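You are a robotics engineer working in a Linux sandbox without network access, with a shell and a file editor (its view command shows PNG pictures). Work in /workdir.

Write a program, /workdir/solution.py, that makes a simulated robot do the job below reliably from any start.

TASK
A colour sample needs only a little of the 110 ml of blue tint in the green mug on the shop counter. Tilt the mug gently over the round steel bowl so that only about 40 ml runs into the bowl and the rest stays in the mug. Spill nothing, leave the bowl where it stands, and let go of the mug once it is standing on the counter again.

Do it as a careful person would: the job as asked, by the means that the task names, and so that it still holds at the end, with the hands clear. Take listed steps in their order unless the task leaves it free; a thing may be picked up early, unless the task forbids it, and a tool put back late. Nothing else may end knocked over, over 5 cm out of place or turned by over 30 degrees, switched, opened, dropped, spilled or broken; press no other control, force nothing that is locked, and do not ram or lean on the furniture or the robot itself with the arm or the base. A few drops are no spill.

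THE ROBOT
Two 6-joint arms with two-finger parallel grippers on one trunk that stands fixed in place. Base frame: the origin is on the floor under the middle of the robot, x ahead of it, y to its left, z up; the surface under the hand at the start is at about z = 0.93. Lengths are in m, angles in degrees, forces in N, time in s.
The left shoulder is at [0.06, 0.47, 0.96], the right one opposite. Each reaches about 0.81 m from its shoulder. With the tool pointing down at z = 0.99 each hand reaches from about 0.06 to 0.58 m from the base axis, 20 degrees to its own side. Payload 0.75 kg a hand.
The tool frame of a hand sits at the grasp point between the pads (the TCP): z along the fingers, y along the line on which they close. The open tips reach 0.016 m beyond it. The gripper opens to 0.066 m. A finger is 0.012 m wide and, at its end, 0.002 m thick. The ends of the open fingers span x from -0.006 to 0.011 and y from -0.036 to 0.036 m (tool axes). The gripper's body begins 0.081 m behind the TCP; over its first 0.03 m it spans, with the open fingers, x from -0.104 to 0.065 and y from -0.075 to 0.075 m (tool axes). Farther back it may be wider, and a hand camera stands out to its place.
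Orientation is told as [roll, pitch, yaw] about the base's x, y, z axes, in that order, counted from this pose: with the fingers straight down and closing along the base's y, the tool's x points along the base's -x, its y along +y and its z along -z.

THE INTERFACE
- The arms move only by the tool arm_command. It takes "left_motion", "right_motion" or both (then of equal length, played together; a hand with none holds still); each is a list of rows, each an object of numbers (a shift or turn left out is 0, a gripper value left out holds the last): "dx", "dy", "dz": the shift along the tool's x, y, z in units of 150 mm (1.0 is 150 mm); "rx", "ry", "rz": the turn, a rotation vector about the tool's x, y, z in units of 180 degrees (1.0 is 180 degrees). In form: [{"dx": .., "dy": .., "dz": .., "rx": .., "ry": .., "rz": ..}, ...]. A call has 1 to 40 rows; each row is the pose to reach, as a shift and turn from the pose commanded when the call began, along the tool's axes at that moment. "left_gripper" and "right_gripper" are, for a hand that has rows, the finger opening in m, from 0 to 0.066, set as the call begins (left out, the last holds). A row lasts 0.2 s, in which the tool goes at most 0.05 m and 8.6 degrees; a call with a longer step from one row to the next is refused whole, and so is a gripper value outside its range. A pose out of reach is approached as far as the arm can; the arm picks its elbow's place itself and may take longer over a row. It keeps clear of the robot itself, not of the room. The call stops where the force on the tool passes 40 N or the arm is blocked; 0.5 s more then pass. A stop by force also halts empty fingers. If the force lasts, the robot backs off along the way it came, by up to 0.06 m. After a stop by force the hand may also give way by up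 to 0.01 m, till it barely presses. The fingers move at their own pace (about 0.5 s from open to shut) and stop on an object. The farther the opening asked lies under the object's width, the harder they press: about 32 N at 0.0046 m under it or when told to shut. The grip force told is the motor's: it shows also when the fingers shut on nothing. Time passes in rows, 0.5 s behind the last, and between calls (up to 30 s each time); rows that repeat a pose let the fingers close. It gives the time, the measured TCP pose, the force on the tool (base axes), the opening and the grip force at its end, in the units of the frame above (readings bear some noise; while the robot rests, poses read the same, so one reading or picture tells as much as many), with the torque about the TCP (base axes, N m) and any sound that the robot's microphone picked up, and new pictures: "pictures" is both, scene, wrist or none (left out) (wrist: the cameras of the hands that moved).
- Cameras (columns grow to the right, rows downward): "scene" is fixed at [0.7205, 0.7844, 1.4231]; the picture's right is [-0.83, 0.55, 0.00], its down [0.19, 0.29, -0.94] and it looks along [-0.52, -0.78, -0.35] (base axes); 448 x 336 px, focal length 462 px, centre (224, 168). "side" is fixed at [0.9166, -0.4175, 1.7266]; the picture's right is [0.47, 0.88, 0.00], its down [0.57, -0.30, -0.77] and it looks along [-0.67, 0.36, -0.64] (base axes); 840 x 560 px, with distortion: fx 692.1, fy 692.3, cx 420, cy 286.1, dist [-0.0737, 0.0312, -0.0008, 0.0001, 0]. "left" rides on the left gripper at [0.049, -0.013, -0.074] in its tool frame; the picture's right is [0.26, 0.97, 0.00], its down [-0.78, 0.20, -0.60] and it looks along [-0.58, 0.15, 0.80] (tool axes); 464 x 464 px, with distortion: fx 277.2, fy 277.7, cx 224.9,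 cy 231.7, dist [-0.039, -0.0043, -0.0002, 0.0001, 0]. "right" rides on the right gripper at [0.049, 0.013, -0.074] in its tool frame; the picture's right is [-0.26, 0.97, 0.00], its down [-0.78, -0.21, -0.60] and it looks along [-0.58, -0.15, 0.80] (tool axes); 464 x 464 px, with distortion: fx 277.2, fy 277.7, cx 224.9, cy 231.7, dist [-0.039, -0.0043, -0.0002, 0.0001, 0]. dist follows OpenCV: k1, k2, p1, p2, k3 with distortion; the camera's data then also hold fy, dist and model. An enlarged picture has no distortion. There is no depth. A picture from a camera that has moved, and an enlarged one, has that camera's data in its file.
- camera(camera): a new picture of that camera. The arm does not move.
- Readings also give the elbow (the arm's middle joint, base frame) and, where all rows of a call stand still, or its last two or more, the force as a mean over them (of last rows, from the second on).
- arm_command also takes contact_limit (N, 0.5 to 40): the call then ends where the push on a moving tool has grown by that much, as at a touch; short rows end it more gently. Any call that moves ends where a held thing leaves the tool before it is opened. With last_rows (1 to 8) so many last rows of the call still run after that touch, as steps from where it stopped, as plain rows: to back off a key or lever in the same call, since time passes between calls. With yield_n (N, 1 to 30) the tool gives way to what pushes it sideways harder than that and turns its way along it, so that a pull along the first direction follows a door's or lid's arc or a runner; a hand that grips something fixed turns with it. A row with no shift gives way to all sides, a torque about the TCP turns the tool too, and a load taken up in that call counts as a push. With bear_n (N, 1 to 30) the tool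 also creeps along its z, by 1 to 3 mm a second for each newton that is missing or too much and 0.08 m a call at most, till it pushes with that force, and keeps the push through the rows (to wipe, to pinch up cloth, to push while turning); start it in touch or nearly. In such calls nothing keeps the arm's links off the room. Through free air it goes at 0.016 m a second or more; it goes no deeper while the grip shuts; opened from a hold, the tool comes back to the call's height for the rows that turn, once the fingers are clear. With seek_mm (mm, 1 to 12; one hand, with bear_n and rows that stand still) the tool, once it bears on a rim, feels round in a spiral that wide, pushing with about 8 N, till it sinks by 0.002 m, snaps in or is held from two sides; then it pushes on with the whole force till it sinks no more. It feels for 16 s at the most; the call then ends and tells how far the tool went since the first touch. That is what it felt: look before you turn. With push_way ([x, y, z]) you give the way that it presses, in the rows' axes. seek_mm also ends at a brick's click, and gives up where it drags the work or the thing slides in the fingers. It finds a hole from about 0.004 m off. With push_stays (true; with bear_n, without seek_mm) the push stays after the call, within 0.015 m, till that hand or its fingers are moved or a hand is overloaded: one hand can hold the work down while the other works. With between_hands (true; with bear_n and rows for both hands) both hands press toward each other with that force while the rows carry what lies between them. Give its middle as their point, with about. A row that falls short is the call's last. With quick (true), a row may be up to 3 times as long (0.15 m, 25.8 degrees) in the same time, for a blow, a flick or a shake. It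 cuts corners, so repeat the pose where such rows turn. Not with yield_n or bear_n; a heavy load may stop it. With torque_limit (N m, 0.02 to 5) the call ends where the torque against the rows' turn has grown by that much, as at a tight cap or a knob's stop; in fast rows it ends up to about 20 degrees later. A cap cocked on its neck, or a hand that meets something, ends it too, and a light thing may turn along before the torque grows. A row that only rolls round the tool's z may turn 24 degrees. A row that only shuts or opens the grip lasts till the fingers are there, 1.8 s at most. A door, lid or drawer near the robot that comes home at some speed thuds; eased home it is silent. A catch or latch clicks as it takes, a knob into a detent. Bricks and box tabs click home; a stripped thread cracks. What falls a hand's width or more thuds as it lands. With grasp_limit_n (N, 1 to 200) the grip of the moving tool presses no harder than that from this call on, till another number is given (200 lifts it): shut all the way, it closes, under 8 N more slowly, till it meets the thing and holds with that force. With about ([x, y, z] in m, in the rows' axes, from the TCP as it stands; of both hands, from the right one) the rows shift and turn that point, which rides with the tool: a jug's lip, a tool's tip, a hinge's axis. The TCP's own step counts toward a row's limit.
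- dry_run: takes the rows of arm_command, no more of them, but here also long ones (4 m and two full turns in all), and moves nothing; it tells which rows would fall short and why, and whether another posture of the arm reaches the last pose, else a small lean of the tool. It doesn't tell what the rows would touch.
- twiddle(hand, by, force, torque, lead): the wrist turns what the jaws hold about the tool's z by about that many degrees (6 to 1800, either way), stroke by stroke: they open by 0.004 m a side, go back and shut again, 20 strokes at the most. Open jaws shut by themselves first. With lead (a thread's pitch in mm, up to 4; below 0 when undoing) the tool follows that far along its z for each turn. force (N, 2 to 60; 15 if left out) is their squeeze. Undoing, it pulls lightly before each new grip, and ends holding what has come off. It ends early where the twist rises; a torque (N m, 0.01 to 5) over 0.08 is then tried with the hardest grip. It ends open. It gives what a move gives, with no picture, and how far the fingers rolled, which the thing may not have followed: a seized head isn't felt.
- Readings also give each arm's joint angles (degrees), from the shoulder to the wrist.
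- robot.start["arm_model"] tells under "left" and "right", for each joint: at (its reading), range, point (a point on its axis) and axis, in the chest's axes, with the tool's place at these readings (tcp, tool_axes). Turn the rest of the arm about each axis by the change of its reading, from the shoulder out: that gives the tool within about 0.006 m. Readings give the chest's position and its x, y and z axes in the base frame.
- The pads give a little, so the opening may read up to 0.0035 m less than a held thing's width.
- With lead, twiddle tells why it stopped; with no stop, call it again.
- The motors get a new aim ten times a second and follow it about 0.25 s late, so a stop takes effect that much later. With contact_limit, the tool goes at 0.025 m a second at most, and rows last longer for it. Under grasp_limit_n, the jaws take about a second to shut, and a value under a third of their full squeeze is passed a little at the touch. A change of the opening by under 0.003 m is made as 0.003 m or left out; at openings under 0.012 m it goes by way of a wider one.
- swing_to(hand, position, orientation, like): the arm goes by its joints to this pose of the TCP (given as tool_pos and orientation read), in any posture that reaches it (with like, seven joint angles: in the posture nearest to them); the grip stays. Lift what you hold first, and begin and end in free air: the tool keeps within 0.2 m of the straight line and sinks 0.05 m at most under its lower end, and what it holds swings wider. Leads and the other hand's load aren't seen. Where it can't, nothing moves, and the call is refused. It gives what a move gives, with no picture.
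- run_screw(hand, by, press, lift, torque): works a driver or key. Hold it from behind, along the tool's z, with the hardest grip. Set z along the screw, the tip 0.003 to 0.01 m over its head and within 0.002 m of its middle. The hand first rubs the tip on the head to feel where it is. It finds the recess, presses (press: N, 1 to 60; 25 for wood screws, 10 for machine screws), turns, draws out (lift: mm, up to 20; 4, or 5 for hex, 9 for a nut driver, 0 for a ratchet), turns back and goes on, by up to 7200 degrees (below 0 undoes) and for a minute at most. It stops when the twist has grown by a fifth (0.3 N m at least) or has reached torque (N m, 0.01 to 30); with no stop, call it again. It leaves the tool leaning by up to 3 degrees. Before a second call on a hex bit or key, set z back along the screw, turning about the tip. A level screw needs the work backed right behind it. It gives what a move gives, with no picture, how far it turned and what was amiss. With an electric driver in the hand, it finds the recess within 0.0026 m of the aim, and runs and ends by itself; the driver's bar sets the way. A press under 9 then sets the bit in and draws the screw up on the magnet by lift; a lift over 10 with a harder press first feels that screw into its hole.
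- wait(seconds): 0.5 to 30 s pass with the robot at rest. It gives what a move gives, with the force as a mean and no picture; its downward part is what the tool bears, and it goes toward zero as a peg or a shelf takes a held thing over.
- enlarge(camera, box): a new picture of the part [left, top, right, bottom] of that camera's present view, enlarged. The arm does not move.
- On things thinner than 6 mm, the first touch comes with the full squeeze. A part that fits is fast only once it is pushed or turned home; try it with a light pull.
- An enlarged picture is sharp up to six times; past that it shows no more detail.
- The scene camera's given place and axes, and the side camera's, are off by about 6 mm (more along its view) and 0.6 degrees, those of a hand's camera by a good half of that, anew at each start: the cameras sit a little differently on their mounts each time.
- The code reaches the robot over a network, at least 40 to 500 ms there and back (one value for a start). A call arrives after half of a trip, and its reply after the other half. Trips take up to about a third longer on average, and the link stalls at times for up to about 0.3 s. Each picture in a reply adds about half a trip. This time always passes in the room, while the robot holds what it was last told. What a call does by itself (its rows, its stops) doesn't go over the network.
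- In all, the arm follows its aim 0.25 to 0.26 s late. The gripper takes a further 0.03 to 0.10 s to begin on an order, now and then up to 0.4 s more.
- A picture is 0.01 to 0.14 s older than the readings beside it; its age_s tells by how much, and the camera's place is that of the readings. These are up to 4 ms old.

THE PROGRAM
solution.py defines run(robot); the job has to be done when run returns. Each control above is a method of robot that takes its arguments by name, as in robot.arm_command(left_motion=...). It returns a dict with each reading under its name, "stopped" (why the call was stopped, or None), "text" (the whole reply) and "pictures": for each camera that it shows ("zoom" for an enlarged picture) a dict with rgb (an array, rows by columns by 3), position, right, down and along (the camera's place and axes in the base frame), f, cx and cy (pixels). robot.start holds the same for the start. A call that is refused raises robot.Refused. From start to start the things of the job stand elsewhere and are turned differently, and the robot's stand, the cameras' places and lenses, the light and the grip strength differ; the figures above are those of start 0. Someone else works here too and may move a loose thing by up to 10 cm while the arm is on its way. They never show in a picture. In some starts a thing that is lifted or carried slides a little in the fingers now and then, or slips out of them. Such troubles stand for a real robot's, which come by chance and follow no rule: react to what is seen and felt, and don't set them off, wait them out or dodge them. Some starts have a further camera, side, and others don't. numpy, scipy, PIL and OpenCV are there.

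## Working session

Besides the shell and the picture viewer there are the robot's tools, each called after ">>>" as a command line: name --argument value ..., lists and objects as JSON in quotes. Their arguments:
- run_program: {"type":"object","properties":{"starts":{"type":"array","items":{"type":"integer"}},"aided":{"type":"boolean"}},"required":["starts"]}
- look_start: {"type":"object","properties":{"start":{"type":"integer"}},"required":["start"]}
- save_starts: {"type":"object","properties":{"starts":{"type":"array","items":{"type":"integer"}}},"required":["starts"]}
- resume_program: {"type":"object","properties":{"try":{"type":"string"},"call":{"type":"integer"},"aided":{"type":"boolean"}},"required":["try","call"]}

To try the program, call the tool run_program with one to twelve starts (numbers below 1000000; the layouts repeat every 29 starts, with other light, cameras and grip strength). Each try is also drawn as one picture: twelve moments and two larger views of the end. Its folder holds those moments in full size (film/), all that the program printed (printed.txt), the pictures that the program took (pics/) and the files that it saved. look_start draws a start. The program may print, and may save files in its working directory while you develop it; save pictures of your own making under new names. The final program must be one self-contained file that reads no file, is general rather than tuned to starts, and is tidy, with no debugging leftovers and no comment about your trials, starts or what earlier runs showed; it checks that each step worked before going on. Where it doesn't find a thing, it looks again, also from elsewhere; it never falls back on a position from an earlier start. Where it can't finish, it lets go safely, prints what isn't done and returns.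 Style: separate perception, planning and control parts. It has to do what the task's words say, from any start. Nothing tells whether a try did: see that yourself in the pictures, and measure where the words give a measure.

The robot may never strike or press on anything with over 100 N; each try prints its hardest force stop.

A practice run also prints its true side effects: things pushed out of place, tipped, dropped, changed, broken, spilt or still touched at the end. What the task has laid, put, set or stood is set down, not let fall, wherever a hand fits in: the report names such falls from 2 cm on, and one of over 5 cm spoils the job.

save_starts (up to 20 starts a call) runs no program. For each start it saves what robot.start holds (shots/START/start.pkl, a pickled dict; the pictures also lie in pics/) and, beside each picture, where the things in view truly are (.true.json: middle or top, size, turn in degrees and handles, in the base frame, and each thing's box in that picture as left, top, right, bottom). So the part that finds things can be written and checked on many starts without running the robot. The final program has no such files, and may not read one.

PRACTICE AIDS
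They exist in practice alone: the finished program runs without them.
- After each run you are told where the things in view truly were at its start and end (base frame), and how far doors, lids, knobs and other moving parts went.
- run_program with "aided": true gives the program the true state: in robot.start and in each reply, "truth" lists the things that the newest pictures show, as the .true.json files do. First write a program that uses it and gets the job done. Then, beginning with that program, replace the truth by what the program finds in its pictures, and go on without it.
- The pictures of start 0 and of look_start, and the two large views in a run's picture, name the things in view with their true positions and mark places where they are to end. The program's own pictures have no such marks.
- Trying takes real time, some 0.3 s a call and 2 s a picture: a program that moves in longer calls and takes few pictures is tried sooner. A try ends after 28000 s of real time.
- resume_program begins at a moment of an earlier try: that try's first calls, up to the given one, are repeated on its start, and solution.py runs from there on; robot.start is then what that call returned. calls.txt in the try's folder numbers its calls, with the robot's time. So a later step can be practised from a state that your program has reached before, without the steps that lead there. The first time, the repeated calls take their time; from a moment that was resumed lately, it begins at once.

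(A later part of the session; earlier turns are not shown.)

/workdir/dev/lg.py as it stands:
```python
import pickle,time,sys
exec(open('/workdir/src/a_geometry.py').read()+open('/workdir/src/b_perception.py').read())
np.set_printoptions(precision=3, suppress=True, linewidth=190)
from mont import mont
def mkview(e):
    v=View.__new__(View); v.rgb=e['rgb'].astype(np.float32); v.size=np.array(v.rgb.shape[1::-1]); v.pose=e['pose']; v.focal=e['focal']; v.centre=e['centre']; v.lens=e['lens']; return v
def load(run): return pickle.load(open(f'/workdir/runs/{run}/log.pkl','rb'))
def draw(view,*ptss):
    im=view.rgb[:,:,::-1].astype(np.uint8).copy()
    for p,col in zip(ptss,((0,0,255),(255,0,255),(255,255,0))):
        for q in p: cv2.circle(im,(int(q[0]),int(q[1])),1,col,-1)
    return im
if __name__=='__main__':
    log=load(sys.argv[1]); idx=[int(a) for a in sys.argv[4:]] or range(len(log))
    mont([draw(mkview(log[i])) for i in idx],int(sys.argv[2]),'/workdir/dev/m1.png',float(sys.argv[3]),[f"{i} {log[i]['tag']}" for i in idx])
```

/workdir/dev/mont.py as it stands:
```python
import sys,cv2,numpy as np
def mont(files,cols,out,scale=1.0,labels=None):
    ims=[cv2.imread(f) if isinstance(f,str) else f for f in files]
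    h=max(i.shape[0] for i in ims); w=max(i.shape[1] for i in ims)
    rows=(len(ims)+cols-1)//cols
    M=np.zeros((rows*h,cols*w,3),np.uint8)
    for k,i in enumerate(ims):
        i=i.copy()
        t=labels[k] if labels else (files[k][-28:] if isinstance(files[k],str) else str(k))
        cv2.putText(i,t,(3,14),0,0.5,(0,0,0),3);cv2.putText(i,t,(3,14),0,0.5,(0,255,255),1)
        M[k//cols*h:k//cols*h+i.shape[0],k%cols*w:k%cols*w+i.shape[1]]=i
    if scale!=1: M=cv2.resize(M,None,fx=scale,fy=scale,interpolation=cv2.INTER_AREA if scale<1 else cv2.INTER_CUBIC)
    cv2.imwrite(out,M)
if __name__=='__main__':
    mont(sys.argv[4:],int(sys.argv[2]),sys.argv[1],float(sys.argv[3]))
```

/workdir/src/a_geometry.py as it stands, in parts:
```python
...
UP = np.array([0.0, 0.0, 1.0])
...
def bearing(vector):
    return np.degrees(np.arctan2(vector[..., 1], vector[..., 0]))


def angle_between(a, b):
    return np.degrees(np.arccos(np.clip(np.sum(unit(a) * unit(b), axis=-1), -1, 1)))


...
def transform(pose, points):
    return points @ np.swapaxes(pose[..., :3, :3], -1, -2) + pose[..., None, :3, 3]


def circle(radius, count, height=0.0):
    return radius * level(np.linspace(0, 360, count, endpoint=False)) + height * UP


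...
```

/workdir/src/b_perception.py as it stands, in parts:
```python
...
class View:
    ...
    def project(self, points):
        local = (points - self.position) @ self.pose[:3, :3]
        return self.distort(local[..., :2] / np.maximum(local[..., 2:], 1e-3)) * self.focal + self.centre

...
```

>>> run_program --starts '[123,124,5,26,137,139,6,117]' --aided true

```text
start 123: the program ran to its end; ended at 256 s after 170 calls; force stops 6, the hardest at 40 N; side effects: none; picture: runs/020_start123/film.png
truly, at the start (base frame, m): mug middle [0.512, 0.189, 0.977], turned 84.0 degrees; cleaner bowl middle [0.436, -0.102, 0.965], turned -34.0 degrees; coat button middle [0.66, -0.49, 0.937], turned 0.0 degrees; coat button middle [0.66, -0.53, 0.937], turned 0.0 degrees; ribbon reel middle [0.675, 0.516, 0.944], turned 0.0 degrees; coat button middle [0.66, -0.57, 0.937], turned 0.0 degrees; ribbon reel middle [0.675, 0.401, 0.944], turned 0.0 degrees; button blank middle [0.663, -0.36, 0.937], turned 0.0 degrees; coat button middle [0.66, -0.61, 0.937], turned 0.0 degrees
truly, at the end (base frame, m): mug middle [0.496, 0.17, 0.977], turned 145.0 degrees; cleaner bowl middle [0.436, -0.102, 0.965], turned -34.0 degrees
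truly, parts that move: wool winder crank turns from 0 (shut) to 360 (open) degrees: -0 at the start, -0 to -0 on the way, -0 at the end; wool winder turntable turns from 0 (shut) to 360 (open) degrees: -0 at the start, -0 to -0 on the way, -0 at the end; ribbon meter crank turns from 0 (shut) to 360 (open) degrees: -0 at the start, -0 to -0 on the way, -0 at the end; eyelet press lever turns from 0 (shut) to 55 (open) degrees: -0 at the start, -0 to -0 on the way, -0 at the end; eyelet press ram slides from 0 (shut) to 37 (open) mm: 0 at the start, 0 to 0 on the way, 0 at the end
  25 mug left [0.502 0.172] hdl 88 V 108.5 rest 68.5
  25 plan left score 4.7 az -80 (array([0.412, 0.172]), 90)
Beginning anew: the left arm was stopped: stopped in row 4 (left hand): the force on the tool passed its limit at 40 N (the readin
While freeing the hand, the left arm was stopped: stopped in row 5 (left hand): the force on the tool passed its limit at 40 N (th
While freeing the hand, the left arm was stopped: stopped in row 5 (left hand): the force on the tool passed its limit at 40 N (th
  98 mug left [0.504 0.17 ] hdl 118 V 108.7 rest 68.7
  98 plan left score 4.7 az -110 (array([0.414, 0.079]), 120)
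Beginning anew: the left arm was stopped: stopped in row 4 (left hand): the force on the tool passed its limit at 40 N (the readin
While freeing the hand, the left arm was stopped: stopped in row 4 (left hand): the force on the tool passed its limit at 40 N (th
While freeing the hand, the left arm was stopped: stopped in row 6 (left hand): the force on the tool passed its limit at 40 N (th
 170 mug left [0.503 0.16 ] hdl 146 V 108.4 rest 68.4
 170 plan left score 7.6 az -70 False
 198 stance lip 125 heading 170 inset 24 [50. 56. 62. 68. 74.]
 217 V 68.4 tilt 67.9 head -0.4
 245 mug left [0.503 0.16 ] hdl 148 V 67.2 rest 68.4
Done: about 41 ml of 40 ml have been poured.

start 124: the program ran to its end; ended at 221 s after 131 calls; force stops 0; side effects: none; picture: runs/020_start124/film.png
truly, at the start (base frame, m): mug middle [0.384, 0.174, 0.977], turned -103.0 degrees; cleaner bowl middle [0.314, -0.211, 0.965], turned -93.0 degrees; button blank middle [0.563, -0.45, 0.937], turned 0.0 degrees; button blank middle [0.563, -0.51, 0.937], turned 0.0 degrees; ribbon reel middle [0.575, 0.477, 0.944], turned 0.0 degrees; blank dish middle [0.585, -0.475, 0.941], turned 90.0 degrees; ribbon reel middle [0.575, 0.362, 0.944], turned 0.0 degrees; leather disc middle [0.606, -0.45, 0.935], turned 0.0 degrees; coat button middle [0.56, -0.64, 0.937], turned 0.0 degrees; leather disc middle [0.606, -0.51, 0.935], turned 0.0 degrees; leather luggage tag middle [0.57, -0.295, 0.931], turned 90.0 degrees; coat button middle [0.56, -0.68, 0.937], turned 0.0 degrees; wool cone middle [0.575, 0.217, 0.99], turned 0.0 degrees; coat button middle [0.61, -0.64, 0.937], turned 0.0 degrees; coat button middle [0.56, -0.72, 0.937], turned 0.0 degrees; button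 dish middle [0.585, -0.7, 0.941], turned 90.0 degrees
truly, at the end (base frame, m): mug middle [0.344, -0.002, 0.977], turned -122.0 degrees; cleaner bowl middle [0.314, -0.211, 0.965], turned -93.0 degrees
truly, parts that move: ribbon meter crank turns from 0 (shut) to 360 (open) degrees: -0 at the start, -0 to -0 on the way, -0 at the end; ribbon meter zero key slides from 0 (shut) to 3 (open) mm: -0 at the start, -0 to -0 on the way, -0 at the end; ribbon meter turntable turns from 0 (shut) to 360 (open) degrees: -0 at the start, -0 to -0 on the way, -0 at the end; wool winder crank turns from 0 (shut) to 360 (open) degrees: -0 at the start, -0 to -0 on the way, -0 at the end; ribbon pinch lever turns from 0 (shut) to 60 (open) degrees: 0 at the start, 0 to 0 on the way, 0 at the end; wool winder turntable turns from 0 (shut) to 360 (open) degrees: -0 at the start, -0 to -0 on the way, -0 at the end; eyelet press lever turns from 0 (shut) to 55 (open) degrees: -0 at the start, -0 to -0 on the way, -0 at the end
  26 mug left [0.39  0.193] hdl -102 V 106.9 rest 66.9
  26 plan left score 7.7 az 120 (array([0.355, 0.015]), -120)
  90 mug left [0.355 0.015] hdl -116 V 106.6 rest 66.6
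 104 mug right [0.348 0.012] hdl -118 V 106.3 rest 66.3
 104 plan right score 13.3 az 60 False
 146 stance lip -155 heading 130 inset 0 [50. 56. 62. 68. 74.]
 168 V 67.9 tilt 71.8 head 3.1
 210 mug right [0.349 0.012] hdl -122 V 68.0 rest 66.3
Done: about 38 ml of 40 ml have been poured.

start 5: the program ran to its end; ended at 139 s after 95 calls; force stops 0; side effects: none; picture: runs/020_start5/film.png
truly, at the start (base frame, m): mug middle [0.404, 0.392, 0.977], turned -30.0 degrees; cleaner bowl middle [0.438, 0.036, 0.965], turned 100.0 degrees; button blank middle [0.563, -0.41, 0.937], turned 0.0 degrees; coat button middle [0.56, -0.54, 0.937], turned 0.0 degrees; coat button middle [0.56, -0.58, 0.937], turned 0.0 degrees; button blank middle [0.563, -0.35, 0.937], turned 0.0 degrees; blank dish middle [0.585, -0.375, 0.941], turned 90.0 degrees; coat button middle [0.56, -0.62, 0.937], turned 0.0 degrees; wool cone middle [0.575, 0.34, 0.99], turned 0.0 degrees; leather disc middle [0.606, -0.41, 0.935], turned 0.0 degrees; button dish middle [0.585, -0.6, 0.941], turned 90.0 degrees; coat button middle [0.61, -0.54, 0.937], turned 0.0 degrees; coat button middle [0.56, -0.66, 0.937], turned 0.0 degrees; leather disc middle [0.606, -0.35, 0.935], turned 0.0 degrees; coat button middle [0.61, -0.58, 0.937], turned 0.0 degrees; wool cone middle [0.575, 0.455, 0.99], turned 0.0 degrees
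truly, at the end (base frame, m): mug middle [0.404, 0.392, 0.977], turned -17.0 degrees; cleaner bowl middle [0.438, 0.036, 0.965], turned 100.0 degrees; wool cone middle [0.575, 0.455, 0.99], turned 0.0 degrees; coat button middle [0.56, -0.54, 0.937], turned 0.0 degrees
truly, parts that move: ribbon meter crank turns from 0 (shut) to 360 (open) degrees: -0 at the start, -0 to -0 on the way, -0 at the end; ribbon pinch lever turns from 0 (shut) to 60 (open) degrees: 0 at the start, 0 to 0 on the way, 0 at the end; ribbon meter turntable turns from 0 (shut) to 360 (open) degrees: -0 at the start, -0 to -0 on the way, -0 at the end; wool winder crank turns from 0 (shut) to 360 (open) degrees: -0 at the start, -0 to -0 on the way, -0 at the end; wool winder turntable turns from 0 (shut) to 360 (open) degrees: -0 at the start, -0 to -0 on the way, -0 at the end; eyelet press lever turns from 0 (shut) to 55 (open) degrees: -0 at the start, -0 to -0 on the way, -0 at the end; eyelet press ram slides from 0 (shut) to 37 (open) mm: 0 at the start, 0 to 0 on the way, 0 at the end; eyelet press punch slides from 0 (shut) to 10 (open) mm: -0 at the start, -0 to -0 on the way, -0 at the end
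  24 mug left [0.389 0.393] hdl -32 V 77.0 rest 37.0
  24 plan left score 12.5 az 160 False
  61 stance lip 137 heading 190 inset 0 [56. 62. 69. 75. 82.]
  90 V 39.0 tilt 78.9 head 3.3
 127 mug left [0.387 0.389] hdl -22 V 36.9 rest 37.0
Done: about 40 ml of 40 ml have been poured.

start 26: the program ran to its end; ended at 227 s after 140 calls; force stops 0; side effects: none; picture: runs/020_start26/film.png
truly, at the start (base frame, m): mug middle [0.439, 0.321, 0.977], turned -74.0 degrees; cleaner bowl middle [0.435, -0.165, 0.965], turned 33.0 degrees; button blank middle [0.613, -0.46, 0.937], turned 0.0 degrees; button blank middle [0.613, -0.4, 0.937], turned 0.0 degrees; coat button middle [0.61, -0.59, 0.937], turned 0.0 degrees; wool cone middle [0.625, 0.219, 0.99], turned 0.0 degrees; blank dish middle [0.635, -0.425, 0.941], turned 90.0 degrees; coat button middle [0.61, -0.63, 0.937], turned 0.0 degrees; leather disc middle [0.656, -0.46, 0.935], turned 0.0 degrees; leather disc middle [0.656, -0.4, 0.935], turned 0.0 degrees; wool cone middle [0.625, 0.334, 0.99], turned 0.0 degrees; coat button middle [0.61, -0.67, 0.937], turned 0.0 degrees; coat button middle [0.66, -0.59, 0.937], turned 0.0 degrees; button dish middle [0.635, -0.65, 0.941], turned 90.0 degrees
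truly, at the end (base frame, m): mug middle [0.361, 0.013, 0.977], turned -113.0 degrees; cleaner bowl middle [0.435, -0.165, 0.965], turned 33.0 degrees
truly, parts that move: ribbon meter crank turns from 0 (shut) to 360 (open) degrees: -0 at the start, -0 to -0 on the way, -0 at the end; ribbon pinch lever turns from 0 (shut) to 60 (open) degrees: 0 at the start, 0 to 0 on the way, 0 at the end; ribbon meter turntable turns from 0 (shut) to 360 (open) degrees: -0 at the start, -0 to -0 on the way, -0 at the end; wool winder crank turns from 0 (shut) to 360 (open) degrees: -0 at the start, -0 to -0 on the way, -0 at the end; wool winder turntable turns from 0 (shut) to 360 (open) degrees: -0 at the start, -0 to -0 on the way, -0 at the end; eyelet press lever turns from 0 (shut) to 55 (open) degrees: -0 at the start, -0 to -0 on the way, -0 at the end; button press lever turns from 0 (shut) to 55 (open) degrees: -0 at the start, -0 to -0 on the way, -0 at the end; eyelet press ram slides from 0 (shut) to 37 (open) mm: 0 at the start, 0 to 0 on the way, 0 at the end
  23 mug left [0.434 0.343] hdl -80 V 85.2 rest 45.2
  23 plan left score 7.5 az 130 (array([0.372, 0.034]), -120)
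  94 mug left [0.371 0.033] hdl -114 V 85.9 rest 45.9
 108 mug right [0.373 0.031] hdl -110 V 85.4 rest 45.4
 108 plan right score 6.9 az 60 False
 151 stance lip -155 heading 130 inset 0 [54. 60. 67. 73. 79.]
 174 V 46.0 tilt 76.0 head 2.3
 216 mug right [0.37  0.035] hdl -114 V 44.5 rest 45.4
Done: about 41 ml of 40 ml have been poured.

start 137: the program ran to its end; ended at 398 s after 256 calls; force stops 0; side effects: none; picture: runs/020_start137/film.png
truly, at the start (base frame, m): mug middle [0.495, 0.131, 0.977], turned -172.0 degrees; cleaner bowl middle [0.464, -0.108, 0.965], turned 130.0 degrees; ribbon reel middle [0.632, 0.46, 0.944], turned 0.0 degrees; wool cone middle [0.632, 0.315, 0.99], turned 0.0 degrees; ribbon reel middle [0.632, 0.575, 0.944], turned 0.0 degrees; coat button middle [0.66, -0.49, 0.937], turned 0.0 degrees; coat button middle [0.66, -0.53, 0.937], turned 0.0 degrees; coat button middle [0.66, -0.57, 0.937], turned 0.0 degrees; button blank middle [0.663, -0.36, 0.937], turned 0.0 degrees; coat button middle [0.66, -0.61, 0.937], turned 0.0 degrees
truly, at the end (base frame, m): mug middle [0.405, 0.009, 0.977], turned -154.0 degrees; cleaner bowl middle [0.464, -0.108, 0.965], turned 130.0 degrees
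truly, parts that move: wool winder crank turns from 0 (shut) to 360 (open) degrees: -0 at the start, -0 to -0 on the way, -0 at the end; wool winder turntable turns from 0 (shut) to 360 (open) degrees: -0 at the start, -0 to -0 on the way, -0 at the end; ribbon meter crank turns from 0 (shut) to 360 (open) degrees: -0 at the start, -0 to -0 on the way, -0 at the end
  21 mug left [0.517 0.132] hdl -172 V 109.8 rest 69.8
  21 plan left score 2.5 az -70 False
Beginning anew: the mug could not be brought over the bowl.
  66 mug left [0.516 0.131] hdl -168 V 109.2 rest 69.2
  66 plan left score 2.5 az -70 False
Beginning anew: the mug could not be brought over the bowl.
 112 mug left [0.517 0.131] hdl -168 V 109.2 rest 69.2
 112 plan left score 6.7 az -110 (array([0.419, 0.015]), -170)
Beginning anew: the mug has slid in the fingers.
 156 mug left [0.517 0.13 ] hdl -160 V 109.3 rest 69.3
 156 plan left score 0.9 az -70 False
Beginning anew: the mug could not be brought over the bowl.
 201 mug left [0.518 0.13 ] hdl -160 V 109.1 rest 69.1
 201 plan left score 6.8 az -120 (array([0.42 , 0.014]), -160)
Beginning anew: the mug has slid in the fingers.
 247 mug left [0.519 0.129] hdl -154 V 109.1 rest 69.1
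Beginning anew: no arm reaches both the mug and the bowl.
 264 mug left [0.519 0.13 ] hdl -152 V 109.4 rest 69.4
 264 plan left score 6.6 az -130 (array([0.421, 0.015]), -150)
 313 mug left [0.423 0.014] hdl -152 V 110.0 rest 70.0
Beginning anew: no arm reaches both the mug and the bowl.
 332 mug left [0.423 0.014] hdl -152 V 109.4 rest 69.4
Beginning anew: no arm reaches both the mug and the bowl.
 349 mug left [0.423 0.014] hdl -152 V 109.7 rest 69.7
Beginning anew: no arm reaches both the mug and the bowl.
 366 mug left [0.423 0.014] hdl -154 V 110.2 rest 70.2
Beginning anew: no arm reaches both the mug and the bowl.
 384 mug left [0.423 0.013] hdl -154 V 109.9 rest 69.9
Beginning anew: no arm reaches both the mug and the bowl.
Not done: about 0 ml of 40 ml have been poured.

start 139: the program ran to its end; ended at 132 s after 97 calls; force stops 0; side effects: none; picture: runs/020_start139/film.png
truly, at the start (base frame, m): mug middle [0.479, 0.159, 0.977], turned 47.0 degrees; cleaner bowl middle [0.442, -0.108, 0.965], turned -47.0 degrees; button blank middle [0.563, -0.46, 0.937], turned 0.0 degrees; button blank middle [0.563, -0.4, 0.937], turned 0.0 degrees; coat button middle [0.56, -0.59, 0.937], turned 0.0 degrees; blank dish middle [0.585, -0.425, 0.941], turned 90.0 degrees; coat button middle [0.56, -0.63, 0.937], turned 0.0 degrees; leather disc middle [0.606, -0.46, 0.935], turned 0.0 degrees; leather disc middle [0.606, -0.4, 0.935], turned 0.0 degrees; ribbon reel middle [0.626, 0.475, 0.944], turned 0.0 degrees; coat button middle [0.56, -0.67, 0.937], turned 0.0 degrees; coat button middle [0.61, -0.59, 0.937], turned 0.0 degrees; button dish middle [0.585, -0.65, 0.941], turned 90.0 degrees; ribbon reel middle [0.626, 0.36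, 0.944], turned 0.0 degrees; coat button middle [0.61, -0.63, 0.937], turned 0.0 degrees; coat button middle [0.56, -0.71, 0.937], turned 0.0 degrees
truly, at the end (base frame, m): mug middle [0.479, 0.159, 0.977], turned 51.0 degrees; cleaner bowl middle [0.442, -0.108, 0.965], turned -47.0 degrees; button blank middle [0.563, -0.46, 0.937], turned 0.0 degrees; button blank middle [0.563, -0.4, 0.937], turned 0.0 degrees
truly, parts that move: ribbon meter crank turns from 0 (shut) to 360 (open) degrees: -0 at the start, -0 to -0 on the way, -0 at the end; wool winder crank turns from 0 (shut) to 360 (open) degrees: -0 at the start, -0 to -0 on the way, -0 at the end; wool winder turntable turns from 0 (shut) to 360 (open) degrees: -0 at the start, -0 to -0 on the way, -0 at the end; ribbon meter turntable turns from 0 (shut) to 360 (open) degrees: -0 at the start, -0 to -0 on the way, -0 at the end; ribbon meter zero key slides from 0 (shut) to 3 (open) mm: -0 at the start, -0 to -0 on the way, -0 at the end; eyelet press ram slides from 0 (shut) to 37 (open) mm: 0 at the start, 0 to 0 on the way, 0 at the end; eyelet press punch slides from 0 (shut) to 10 (open) mm: -0 at the start, -0 to -0 on the way, -0 at the end; eyelet press lever turns from 0 (shut) to 55 (open) degrees: -0 at the start, -0 to -0 on the way, -0 at the end
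  22 mug left [0.474 0.148] hdl 48 V 81.8 rest 41.8
  22 plan left score 8.9 az 70 False
  56 stance lip 125 heading 160 inset 24 [55. 61. 68. 74. 80.]
  84 V 43.3 tilt 79.0 head 4.2
 120 mug left [0.474 0.146] hdl 50 V 37.4 rest 41.8
Done: about 44 ml of 40 ml have been poured.

start 6: the program ran to its end; ended at 232 s after 145 calls; force stops 0; side effects: none; picture: runs/020_start6/film.png
truly, at the start (base frame, m): mug middle [0.367, 0.26, 0.977], turned -62.0 degrees; cleaner bowl middle [0.359, -0.036, 0.965], turned 85.0 degrees; coat button middle [0.56, -0.54, 0.937], turned 0.0 degrees; button blank middle [0.563, -0.41, 0.937], turned 0.0 degrees; coat button middle [0.56, -0.58, 0.937], turned 0.0 degrees; button blank middle [0.563, -0.35, 0.937], turned 0.0 degrees; coat button middle [0.56, -0.62, 0.937], turned 0.0 degrees; blank dish middle [0.585, -0.375, 0.941], turned 90.0 degrees; wool cone middle [0.575, 0.243, 0.99], turned 0.0 degrees; button dish middle [0.585, -0.6, 0.941], turned 90.0 degrees; leather disc middle [0.606, -0.41, 0.935], turned 0.0 degrees; coat button middle [0.61, -0.54, 0.937], turned 0.0 degrees; coat button middle [0.56, -0.66, 0.937], turned 0.0 degrees; coat button middle [0.61, -0.58, 0.937], turned 0.0 degrees; leather disc middle [0.606, -0.35, 0.935], turned 0.0 degrees; wool cone middle [0.575, 0.358, 0.99], turned 0.0 degrees
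truly, at the end (base frame, m): mug middle [0.367, 0.142, 0.977], turned -64.0 degrees; cleaner bowl middle [0.359, -0.036, 0.965], turned 85.0 degrees
truly, parts that move: ribbon meter crank turns from 0 (shut) to 360 (open) degrees: -0 at the start, -0 to -0 on the way, -0 at the end; wool winder crank turns from 0 (shut) to 360 (open) degrees: -0 at the start, -0 to -0 on the way, -0 at the end; wool winder turntable turns from 0 (shut) to 360 (open) degrees: -0 at the start, -0 to -0 on the way, -0 at the end; eyelet press lever turns from 0 (shut) to 55 (open) degrees: -0 at the start, -0 to -0 on the way, -0 at the end; eyelet press ram slides from 0 (shut) to 37 (open) mm: 0 at the start, 0 to 0 on the way, 0 at the end
  49 mug left [0.356 0.278] hdl -64 V 100.9 rest 60.9
  49 plan left score 12.3 az 160 False
Beginning anew: the mug has slid in the fingers.
 108 mug left [0.355 0.161] hdl -66 V 101.1 rest 61.1
 108 plan left score 12.3 az 160 False
 144 stance lip 140 heading 180 inset 0 [51. 57. 63. 70. 76.]
 183 V 61.5 tilt 74.3 head 4.0
 218 mug left [0.356 0.162] hdl -66 V 58.5 rest 61.1
Done: about 43 ml of 40 ml have been poured.

start 117: the program ran to its end; ended at 220 s after 129 calls; force stops 0; side effects: none; picture: runs/020_start117/film.png
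truly, at the start (base frame, m): mug middle [0.407, 0.217, 0.977], turned 71.0 degrees; cleaner bowl middle [0.38, -0.138, 0.965], turned 128.0 degrees; button blank middle [0.563, -0.46, 0.937], turned 0.0 degrees; button blank middle [0.563, -0.4, 0.937], turned 0.0 degrees; coat button middle [0.56, -0.59, 0.937], turned 0.0 degrees; blank dish middle [0.585, -0.425, 0.941], turned 90.0 degrees; coat button middle [0.56, -0.63, 0.937], turned 0.0 degrees; leather disc middle [0.606, -0.46, 0.935], turned 0.0 degrees; leather disc middle [0.606, -0.4, 0.935], turned 0.0 degrees; coat button middle [0.56, -0.67, 0.937], turned 0.0 degrees; coat button middle [0.61, -0.59, 0.937], turned 0.0 degrees; button dish middle [0.585, -0.65, 0.941], turned 90.0 degrees; wool cone middle [0.632, 0.215, 0.99], turned 0.0 degrees; coat button middle [0.61, -0.63, 0.937], turned 0.0 degrees; wool cone middle [0.632, 0.1, 0.99], turned 0.0 degrees; coat button middle [0.56, -0.71, 0.937], turned 0.0 degrees
truly, at the end (base frame, m): mug middle [0.392, 0.027, 0.977], turned 70.0 degrees; cleaner bowl middle [0.38, -0.138, 0.965], turned 128.0 degrees
truly, parts that move: ribbon meter crank turns from 0 (shut) to 360 (open) degrees: -0 at the start, -0 to -0 on the way, -0 at the end; wool winder crank turns from 0 (shut) to 360 (open) degrees: -0 at the start, -0 to -0 on the way, -0 at the end; ribbon meter turntable turns from 0 (shut) to 360 (open) degrees: -0 at the start, -0 to -0 on the way, -0 at the end; wool winder turntable turns from 0 (shut) to 360 (open) degrees: -0 at the start, -0 to -0 on the way, -0 at the end; eyelet press lever turns from 0 (shut) to 55 (open) degrees: -0 at the start, -0 to -0 on the way, -0 at the end; eyelet press ram slides from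 0 (shut) to 37 (open) mm: 0 at the start, 0 to 0 on the way, 0 at the end; eyelet press punch slides from 0 (shut) to 10 (open) mm: -0 at the start, -0 to -0 on the way, -0 at the end
  26 mug left [0.392 0.207] hdl 76 V 110.4 rest 70.4
  26 plan left score 7.8 az -70 (array([0.384, 0.02 ]), 80)
  92 mug left [0.381 0.022] hdl 78 V 111.1 rest 71.1
 107 mug right [0.385 0.011] hdl 76 V 109.7 rest 69.7
 107 plan right score 13.4 az -150 False
 146 stance lip -154 heading 130 inset 0 [50. 56. 62. 68. 74.]
 168 V 70.5 tilt 70.2 head 2.1
 209 mug right [0.386 0.008] hdl 72 V 69.1 rest 69.7
Done: about 41 ml of 40 ml have been poured.
```

```bash
cd /workdir; sed -n '/25 plan/,/170 mug/p' runs/020_start123/full.txt | grep -v "servo\|bowl" | cut -c1-330; sed -n '1,/313 mug/p' runs/020_start137/full.txt | grep -v "servo\|bowl" | cut -c1-120
```

```text
  25 plan left score 4.7 az -80 (array([0.412, 0.172]), 90)
  50   hold r34.1 d17.8 lean -23.3/2.0 az-81 w7.5 tilt 7.4 true 2 F16 q [ 22  37  47  26  85 122]
  53   hold r35.3 d16.3 lean -14.2/-0.7 az-75 w4.8 tilt 12.6 true 9 F25 q [ 23  38  42  24  89 124]
  56   hold r35.2 d16.5 lean -14.3/-0.6 az-75 w4.8 tilt 6.0 true 2 F35 q [ 25  45  25  18 101 128]
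Beginning anew: the left arm was stopped: stopped in row 4 (left hand): the force on the tool passed its limit at 40 N (the readings are from after the stop); the commanded pose is now the measured one.
  60   hold r35.3 d16.1 lean -13.6/0.9 az-73 w4.4 tilt 7.9 true 3 F38 q [ 25  42  36  17  96 128]
While freeing the hand, the left arm was stopped: stopped in row 5 (left hand): the force on the tool passed its limit at 40 N (the readings are from after the stop); the commanded pose is now the measured one.
  63   hold r35.2 d16.0 lean -13.5/1.1 az-73 w4.4 tilt 7.6 true 2 F37 q [ 25  40  40  15  94 131]
While freeing the hand, the left arm was stopped: stopped in row 5 (left hand): the force on the tool passed its limit at 40 N (the readings are from after the stop); the commanded pose is now the measured one.
  66   hold r35.3 d15.9 lean -13.7/1.2 az-73 w4.4 tilt 7.1 true 2 F14 q [ 26  38  42  13  92 136]
  98 mug left [0.504 0.17 ] hdl 118 V 108.7 rest 68.7
  98 plan left score 4.7 az -110 (array([0.414, 0.079]), 120)
 123   hold r33.2 d19.8 lean -23.1/3.0 az-113 w7.8 tilt 8.3 true 2 F10 q [ 22  38  47  26  85 121]
 125   hold r34.5 d18.5 lean -15.5/-0.9 az-107 w5.4 tilt 11.0 true 7 F15 q [ 23  38  43  24  88 123]
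 128   hold r34.4 d18.7 lean -15.6/-1.0 az-107 w5.4 tilt 5.8 true 2 F11 q [ 24  45  25  19 101 128]
Beginning anew: the left arm was stopped: stopped in row 4 (left hand): the force on the tool passed its limit at 40 N (the readings are from after the stop); the commanded pose is now the measured one.
 132   hold r34.5 d18.7 lean -15.6/-1.0 az-107 w5.4 tilt 5.3 true 0 F38 q [ 26  43  32  18  97 129]
While freeing the hand, the left arm was stopped: stopped in row 4 (left hand): the force on the tool passed its limit at 40 N (the readings are from after the stop); the commanded pose is now the measured one.
 135   hold r34.6 d18.5 lean -15.5/-0.5 az-107 w5.4 tilt 6.1 true 1 F37 q [ 26  42  36  17  95 132]
While freeing the hand, the left arm was stopped: stopped in row 6 (left hand): the force on the tool passed its limit at 40 N (the readings are from after the stop); the commanded pose is now the measured one.
 139   hold r34.5 d18.6 lean -15.8/-0.6 az-107 w5.4 tilt 6.1 true 1 F32 q [ 26  39  41  15  91 139]
 170 mug left [0.503 0.16 ] hdl 146 V 108.4 rest 68.4
  21 mug left [0.517 0.132] hdl -172 V 109.8 rest 69.8
  21 plan left score 2.5 az -70 False
  34   hold r34.3 d16.3 lean -23.1/0.3 az-69 w7.6 tilt 2.5 true 1 F24 q [  44   30   60  -24   83 -107]
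  36   hold r34.6 d16.0 lean -21.7/-1.5 az-70 w7.6 tilt 4.2 true 3 F29 q [  44   31   52  -24   90 -110]
  38   hold r34.6 d15.9 lean -21.7/-1.5 az-70 w7.6 tilt 2.4 true 1 F18 q [  43   31   54  -22   87 -109]
  41   hold r34.6 d15.9 lean -21.7/-1.5 az-70 w7.6 tilt 2.4 true 1 F17 q [  43   31   54  -22   87 -109]
  66 mug left [0.516 0.131] hdl -168 V 109.2 rest 69.2
  66 plan left score 2.5 az -70 False
  81   hold r34.5 d13.9 lean -23.8/-1.2 az-68 w7.3 tilt 2.2 true 0 F11 q [  45   31   57  -25   86 -103]
  84   hold r34.7 d13.5 lean -22.5/-2.2 az-69 w7.3 tilt 3.4 true 2 F27 q [  45   32   52  -25   90 -105]
  86   hold r34.7 d13.6 lean -22.5/-2.5 az-69 w7.3 tilt 2.1 true 1 F26 q [  44   32   53  -23   89 -105]
  88   hold r34.7 d13.6 lean -22.5/-2.4 az-69 w7.3 tilt 2.1 true 1 F22 q [  44   31   53  -23   89 -105]
 112 mug left [0.517 0.131] hdl -168 V 109.2 rest 69.2
 112 plan left score 6.7 az -110 (array([0.419, 0.015]), -170)
 123   hold r33.4 d18.8 lean -23.7/2.6 az-112 w7.6 tilt 2.2 true 1 F11 q [  39   25   69  -16   65 -146]
 126   hold r34.9 d17.6 lean -17.3/-1.8 az-108 w5.9 tilt 9.1 true 7 F25 q [  39   26   63  -16   72 -148]
 129   hold r36.8 d-3.4 lean -15.8/-4.7 az-101 w4.0 tilt 4.0 true 2 F23 q [  37   28   56  -10   79 -151]
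Beginning anew: the mug has slid in the fingers.
 131   hold r36.8 d-3.6 lean -15.6/-4.5 az-101 w4.0 tilt 4.1 true 2 F18 q [  37   28   56  -10   79 -151]
 156 mug left [0.517 0.13 ] hdl -160 V 109.3 rest 69.3
 156 plan left score 0.9 az -70 False
 170   hold r33.9 d18.0 lean -24.1/0.3 az-70 w7.9 tilt 2.6 true 1 F27 q [ 46  34  52 -26  90 -95]
 173   hold r34.1 d17.7 lean -22.8/-1.3 az-71 w7.6 tilt 3.4 true 2 F27 q [ 45  36  45 -26  96 -99]
 175   hold r34.2 d17.6 lean -22.8/-1.2 az-71 w7.6 tilt 2.0 true 1 F27 q [ 45  35  47 -24  94 -97]
 177   hold r34.1 d17.7 lean -22.7/-1.3 az-71 w7.6 tilt 2.0 true 1 F20 q [ 45  35  48 -24  94 -97]
 201 mug left [0.518 0.13 ] hdl -160 V 109.1 rest 69.1
 201 plan left score 6.8 az -120 (array([0.42 , 0.014]), -160)
 216   hold r34.5 d14.4 lean -24.2/-0.2 az-118 w7.3 tilt 2.1 true 0 F15 q [  38   25   68  -15   65 -148]
 218   hold r36.7 d1.9 lean -22.9/-5.2 az-111 w5.9 tilt 4.3 true 3 F13 q [  38   25   64  -14   70 -150]
 220   hold r36.7 d2.2 lean -22.3/-5.9 az-111 w5.6 tilt 2.9 true 2 F12 q [  38   24   63  -12   71 -151]
Beginning anew: the mug has slid in the fingers.
 222   hold r36.8 d2.1 lean -22.2/-5.9 az-111 w5.6 tilt 3.1 true 1 F11 q [  38   24   63  -12   71 -151]
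 247 mug left [0.519 0.129] hdl -154 V 109.1 rest 69.1
 264 mug left [0.519 0.13 ] hdl -152 V 109.4 rest 69.4
 264 plan left score 6.6 az -130 (array([0.421, 0.015]), -150)
 276   hold r34.3 d18.2 lean -22.7/1.2 az-132 w7.9 tilt 2.6 true 1 F8 q [  38   25   68  -13   65 -152]
 278   hold r35.1 d17.1 lean -17.2/-1.2 az-131 w7.3 tilt 7.5 true 5 F24 q [  38   26   62  -12   71 -154]
 281   hold r35.2 d17.1 lean -17.2/-1.0 az-131 w7.3 tilt 2.5 true 0 F27 q [  36   29   54   -8   79 -156]
 284   hold r35.3 d17.0 lean -17.1/-0.8 az-131 w7.3 tilt 1.4 true 1 F28 q [  45   30   53  -10   81 -147]
 286   hold r35.1 d17.2 lean -17.0/-1.0 az-131 w7.3 tilt 0.4 true 2 F30 q [  52   34   46  -11   87 -139]
 313 mug left [0.423 0.014] hdl -152 V 110.0 rest 70.0
```

View /workdir/runs/020_start123/film.png

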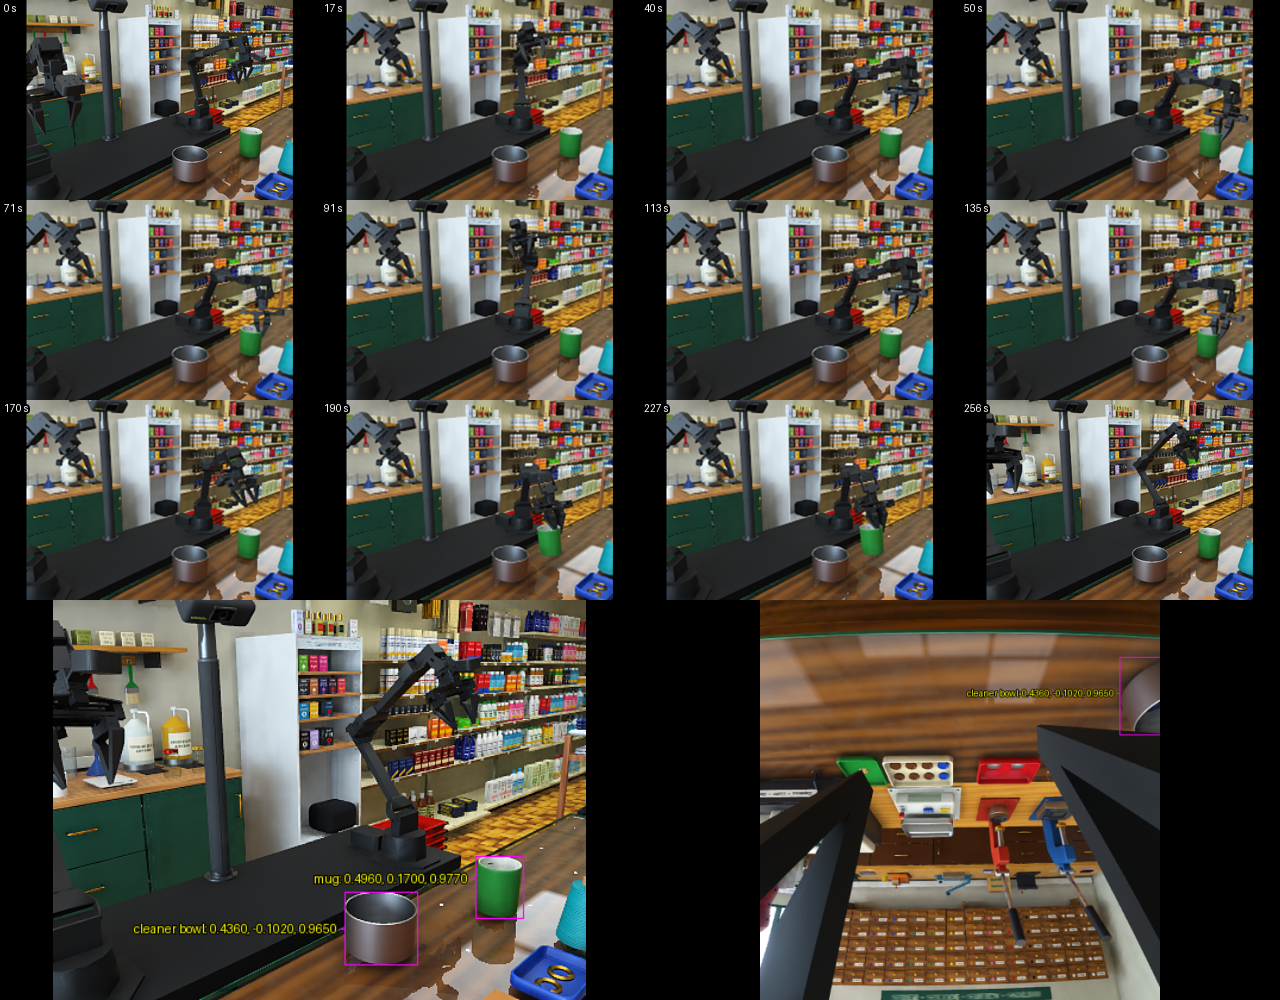

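```bash
cd /workdir; cd dev; cat > o1.py <<'E'
from lg import *
ims=[];labs=[]
for run in sys.argv[1:]:
    L=load('020_start'+run); own=[e for e in L if e['tag']=='own']; m=[e for e in L if e['tag']=='ownm']; ot=[e for e in L if e['tag']=='other']
    for e in own[-3:]+m[-1:]+ot[-1:]:
        v=mkview(e); ims.append(draw(v,v.project(ot[-1]['bowl']+circle(.0577,40)))); labs.append('%s %s %.0f'%(run,e['tag'],angle_between(e['mug'][:3,2],UP)))
mont(ims,5,'m1.png',0.5,labs)
E
python3 o1.py 123 124 5 139 6
```

```text
(no output)
```

View /workdir/dev/m1.png

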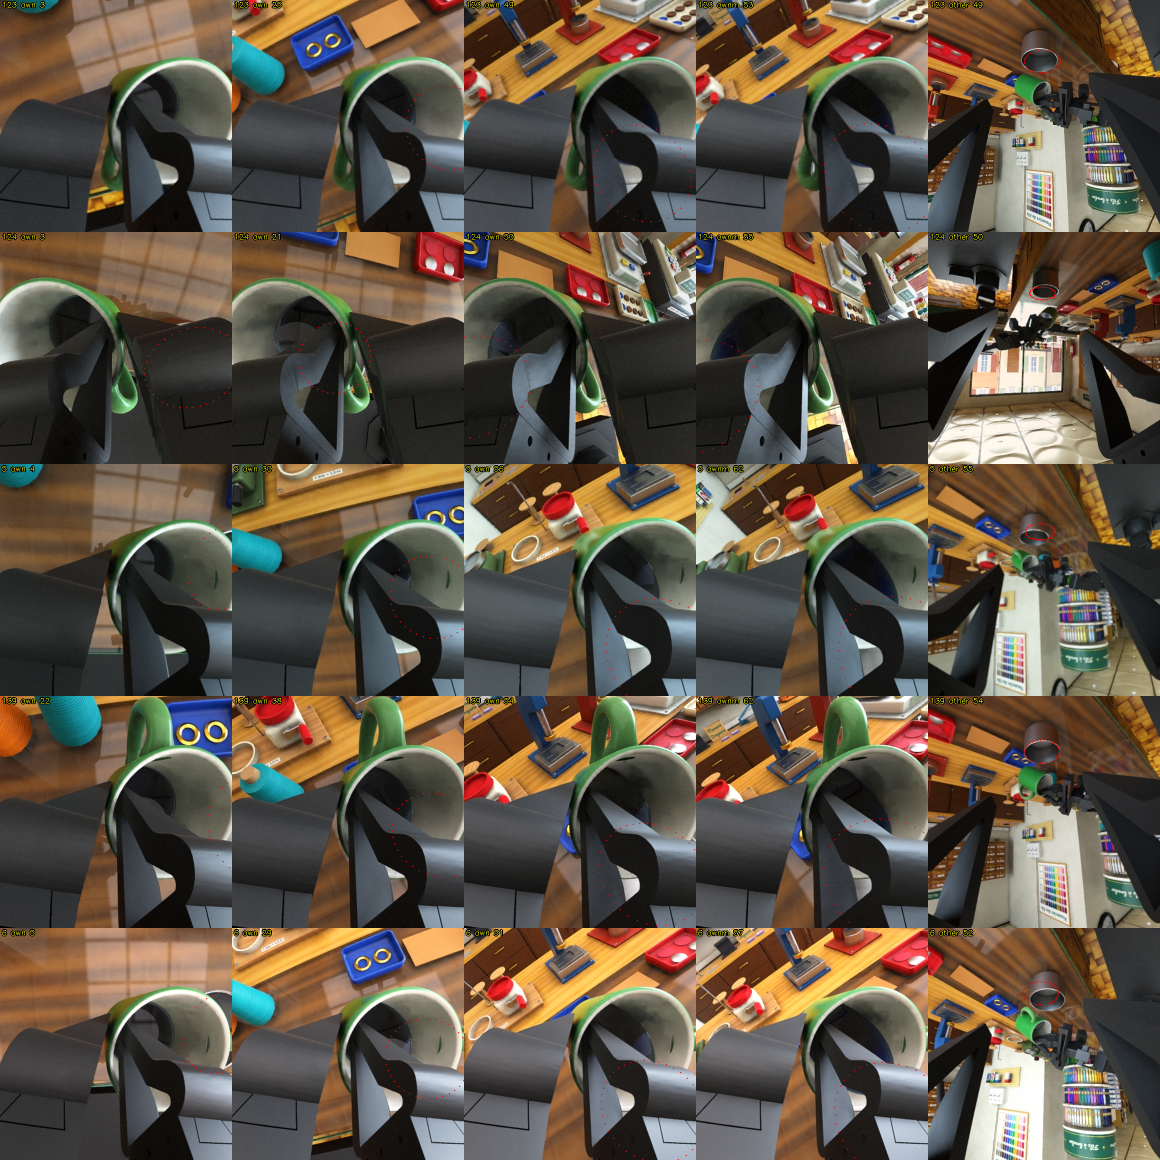

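```bash
cd /workdir/dev; cat > o2.py <<'E'
from lg import *
ims=[];labs=[]
for run in sys.argv[1:]:
    e=[e for e in load('020_start'+run) if e['tag']=='other'][-1]; v=mkview(e)
    px=v.project(transform(e['mug'],circle(.0373,12))); c=v.project((e['mug'][:3,3]+e['bowl'])/2).astype(int)
    im=cv2.resize(v.rgb[:,:,::-1].astype(np.uint8),None,fx=2,fy=2,interpolation=cv2.INTER_CUBIC)
    for q in px*2: cv2.circle(im,(int(q[0]),int(q[1])),1,(0,0,255),-1)
    ims.append(cv2.getRectSubPix(im,(300,300),(2.*c[0],2.*c[1]))[::-1,::-1]); d=v.position-e['bowl']
    labs.append('%s b%.0f el%.0f d%.2f'%(run,bearing(d),90-angle_between(d,UP),np.linalg.norm(d)))
mont(ims,4,'m1.png',1,labs)
E
python3 o2.py 124 26 117 123 5 139 6
```

```text
(no output)
```

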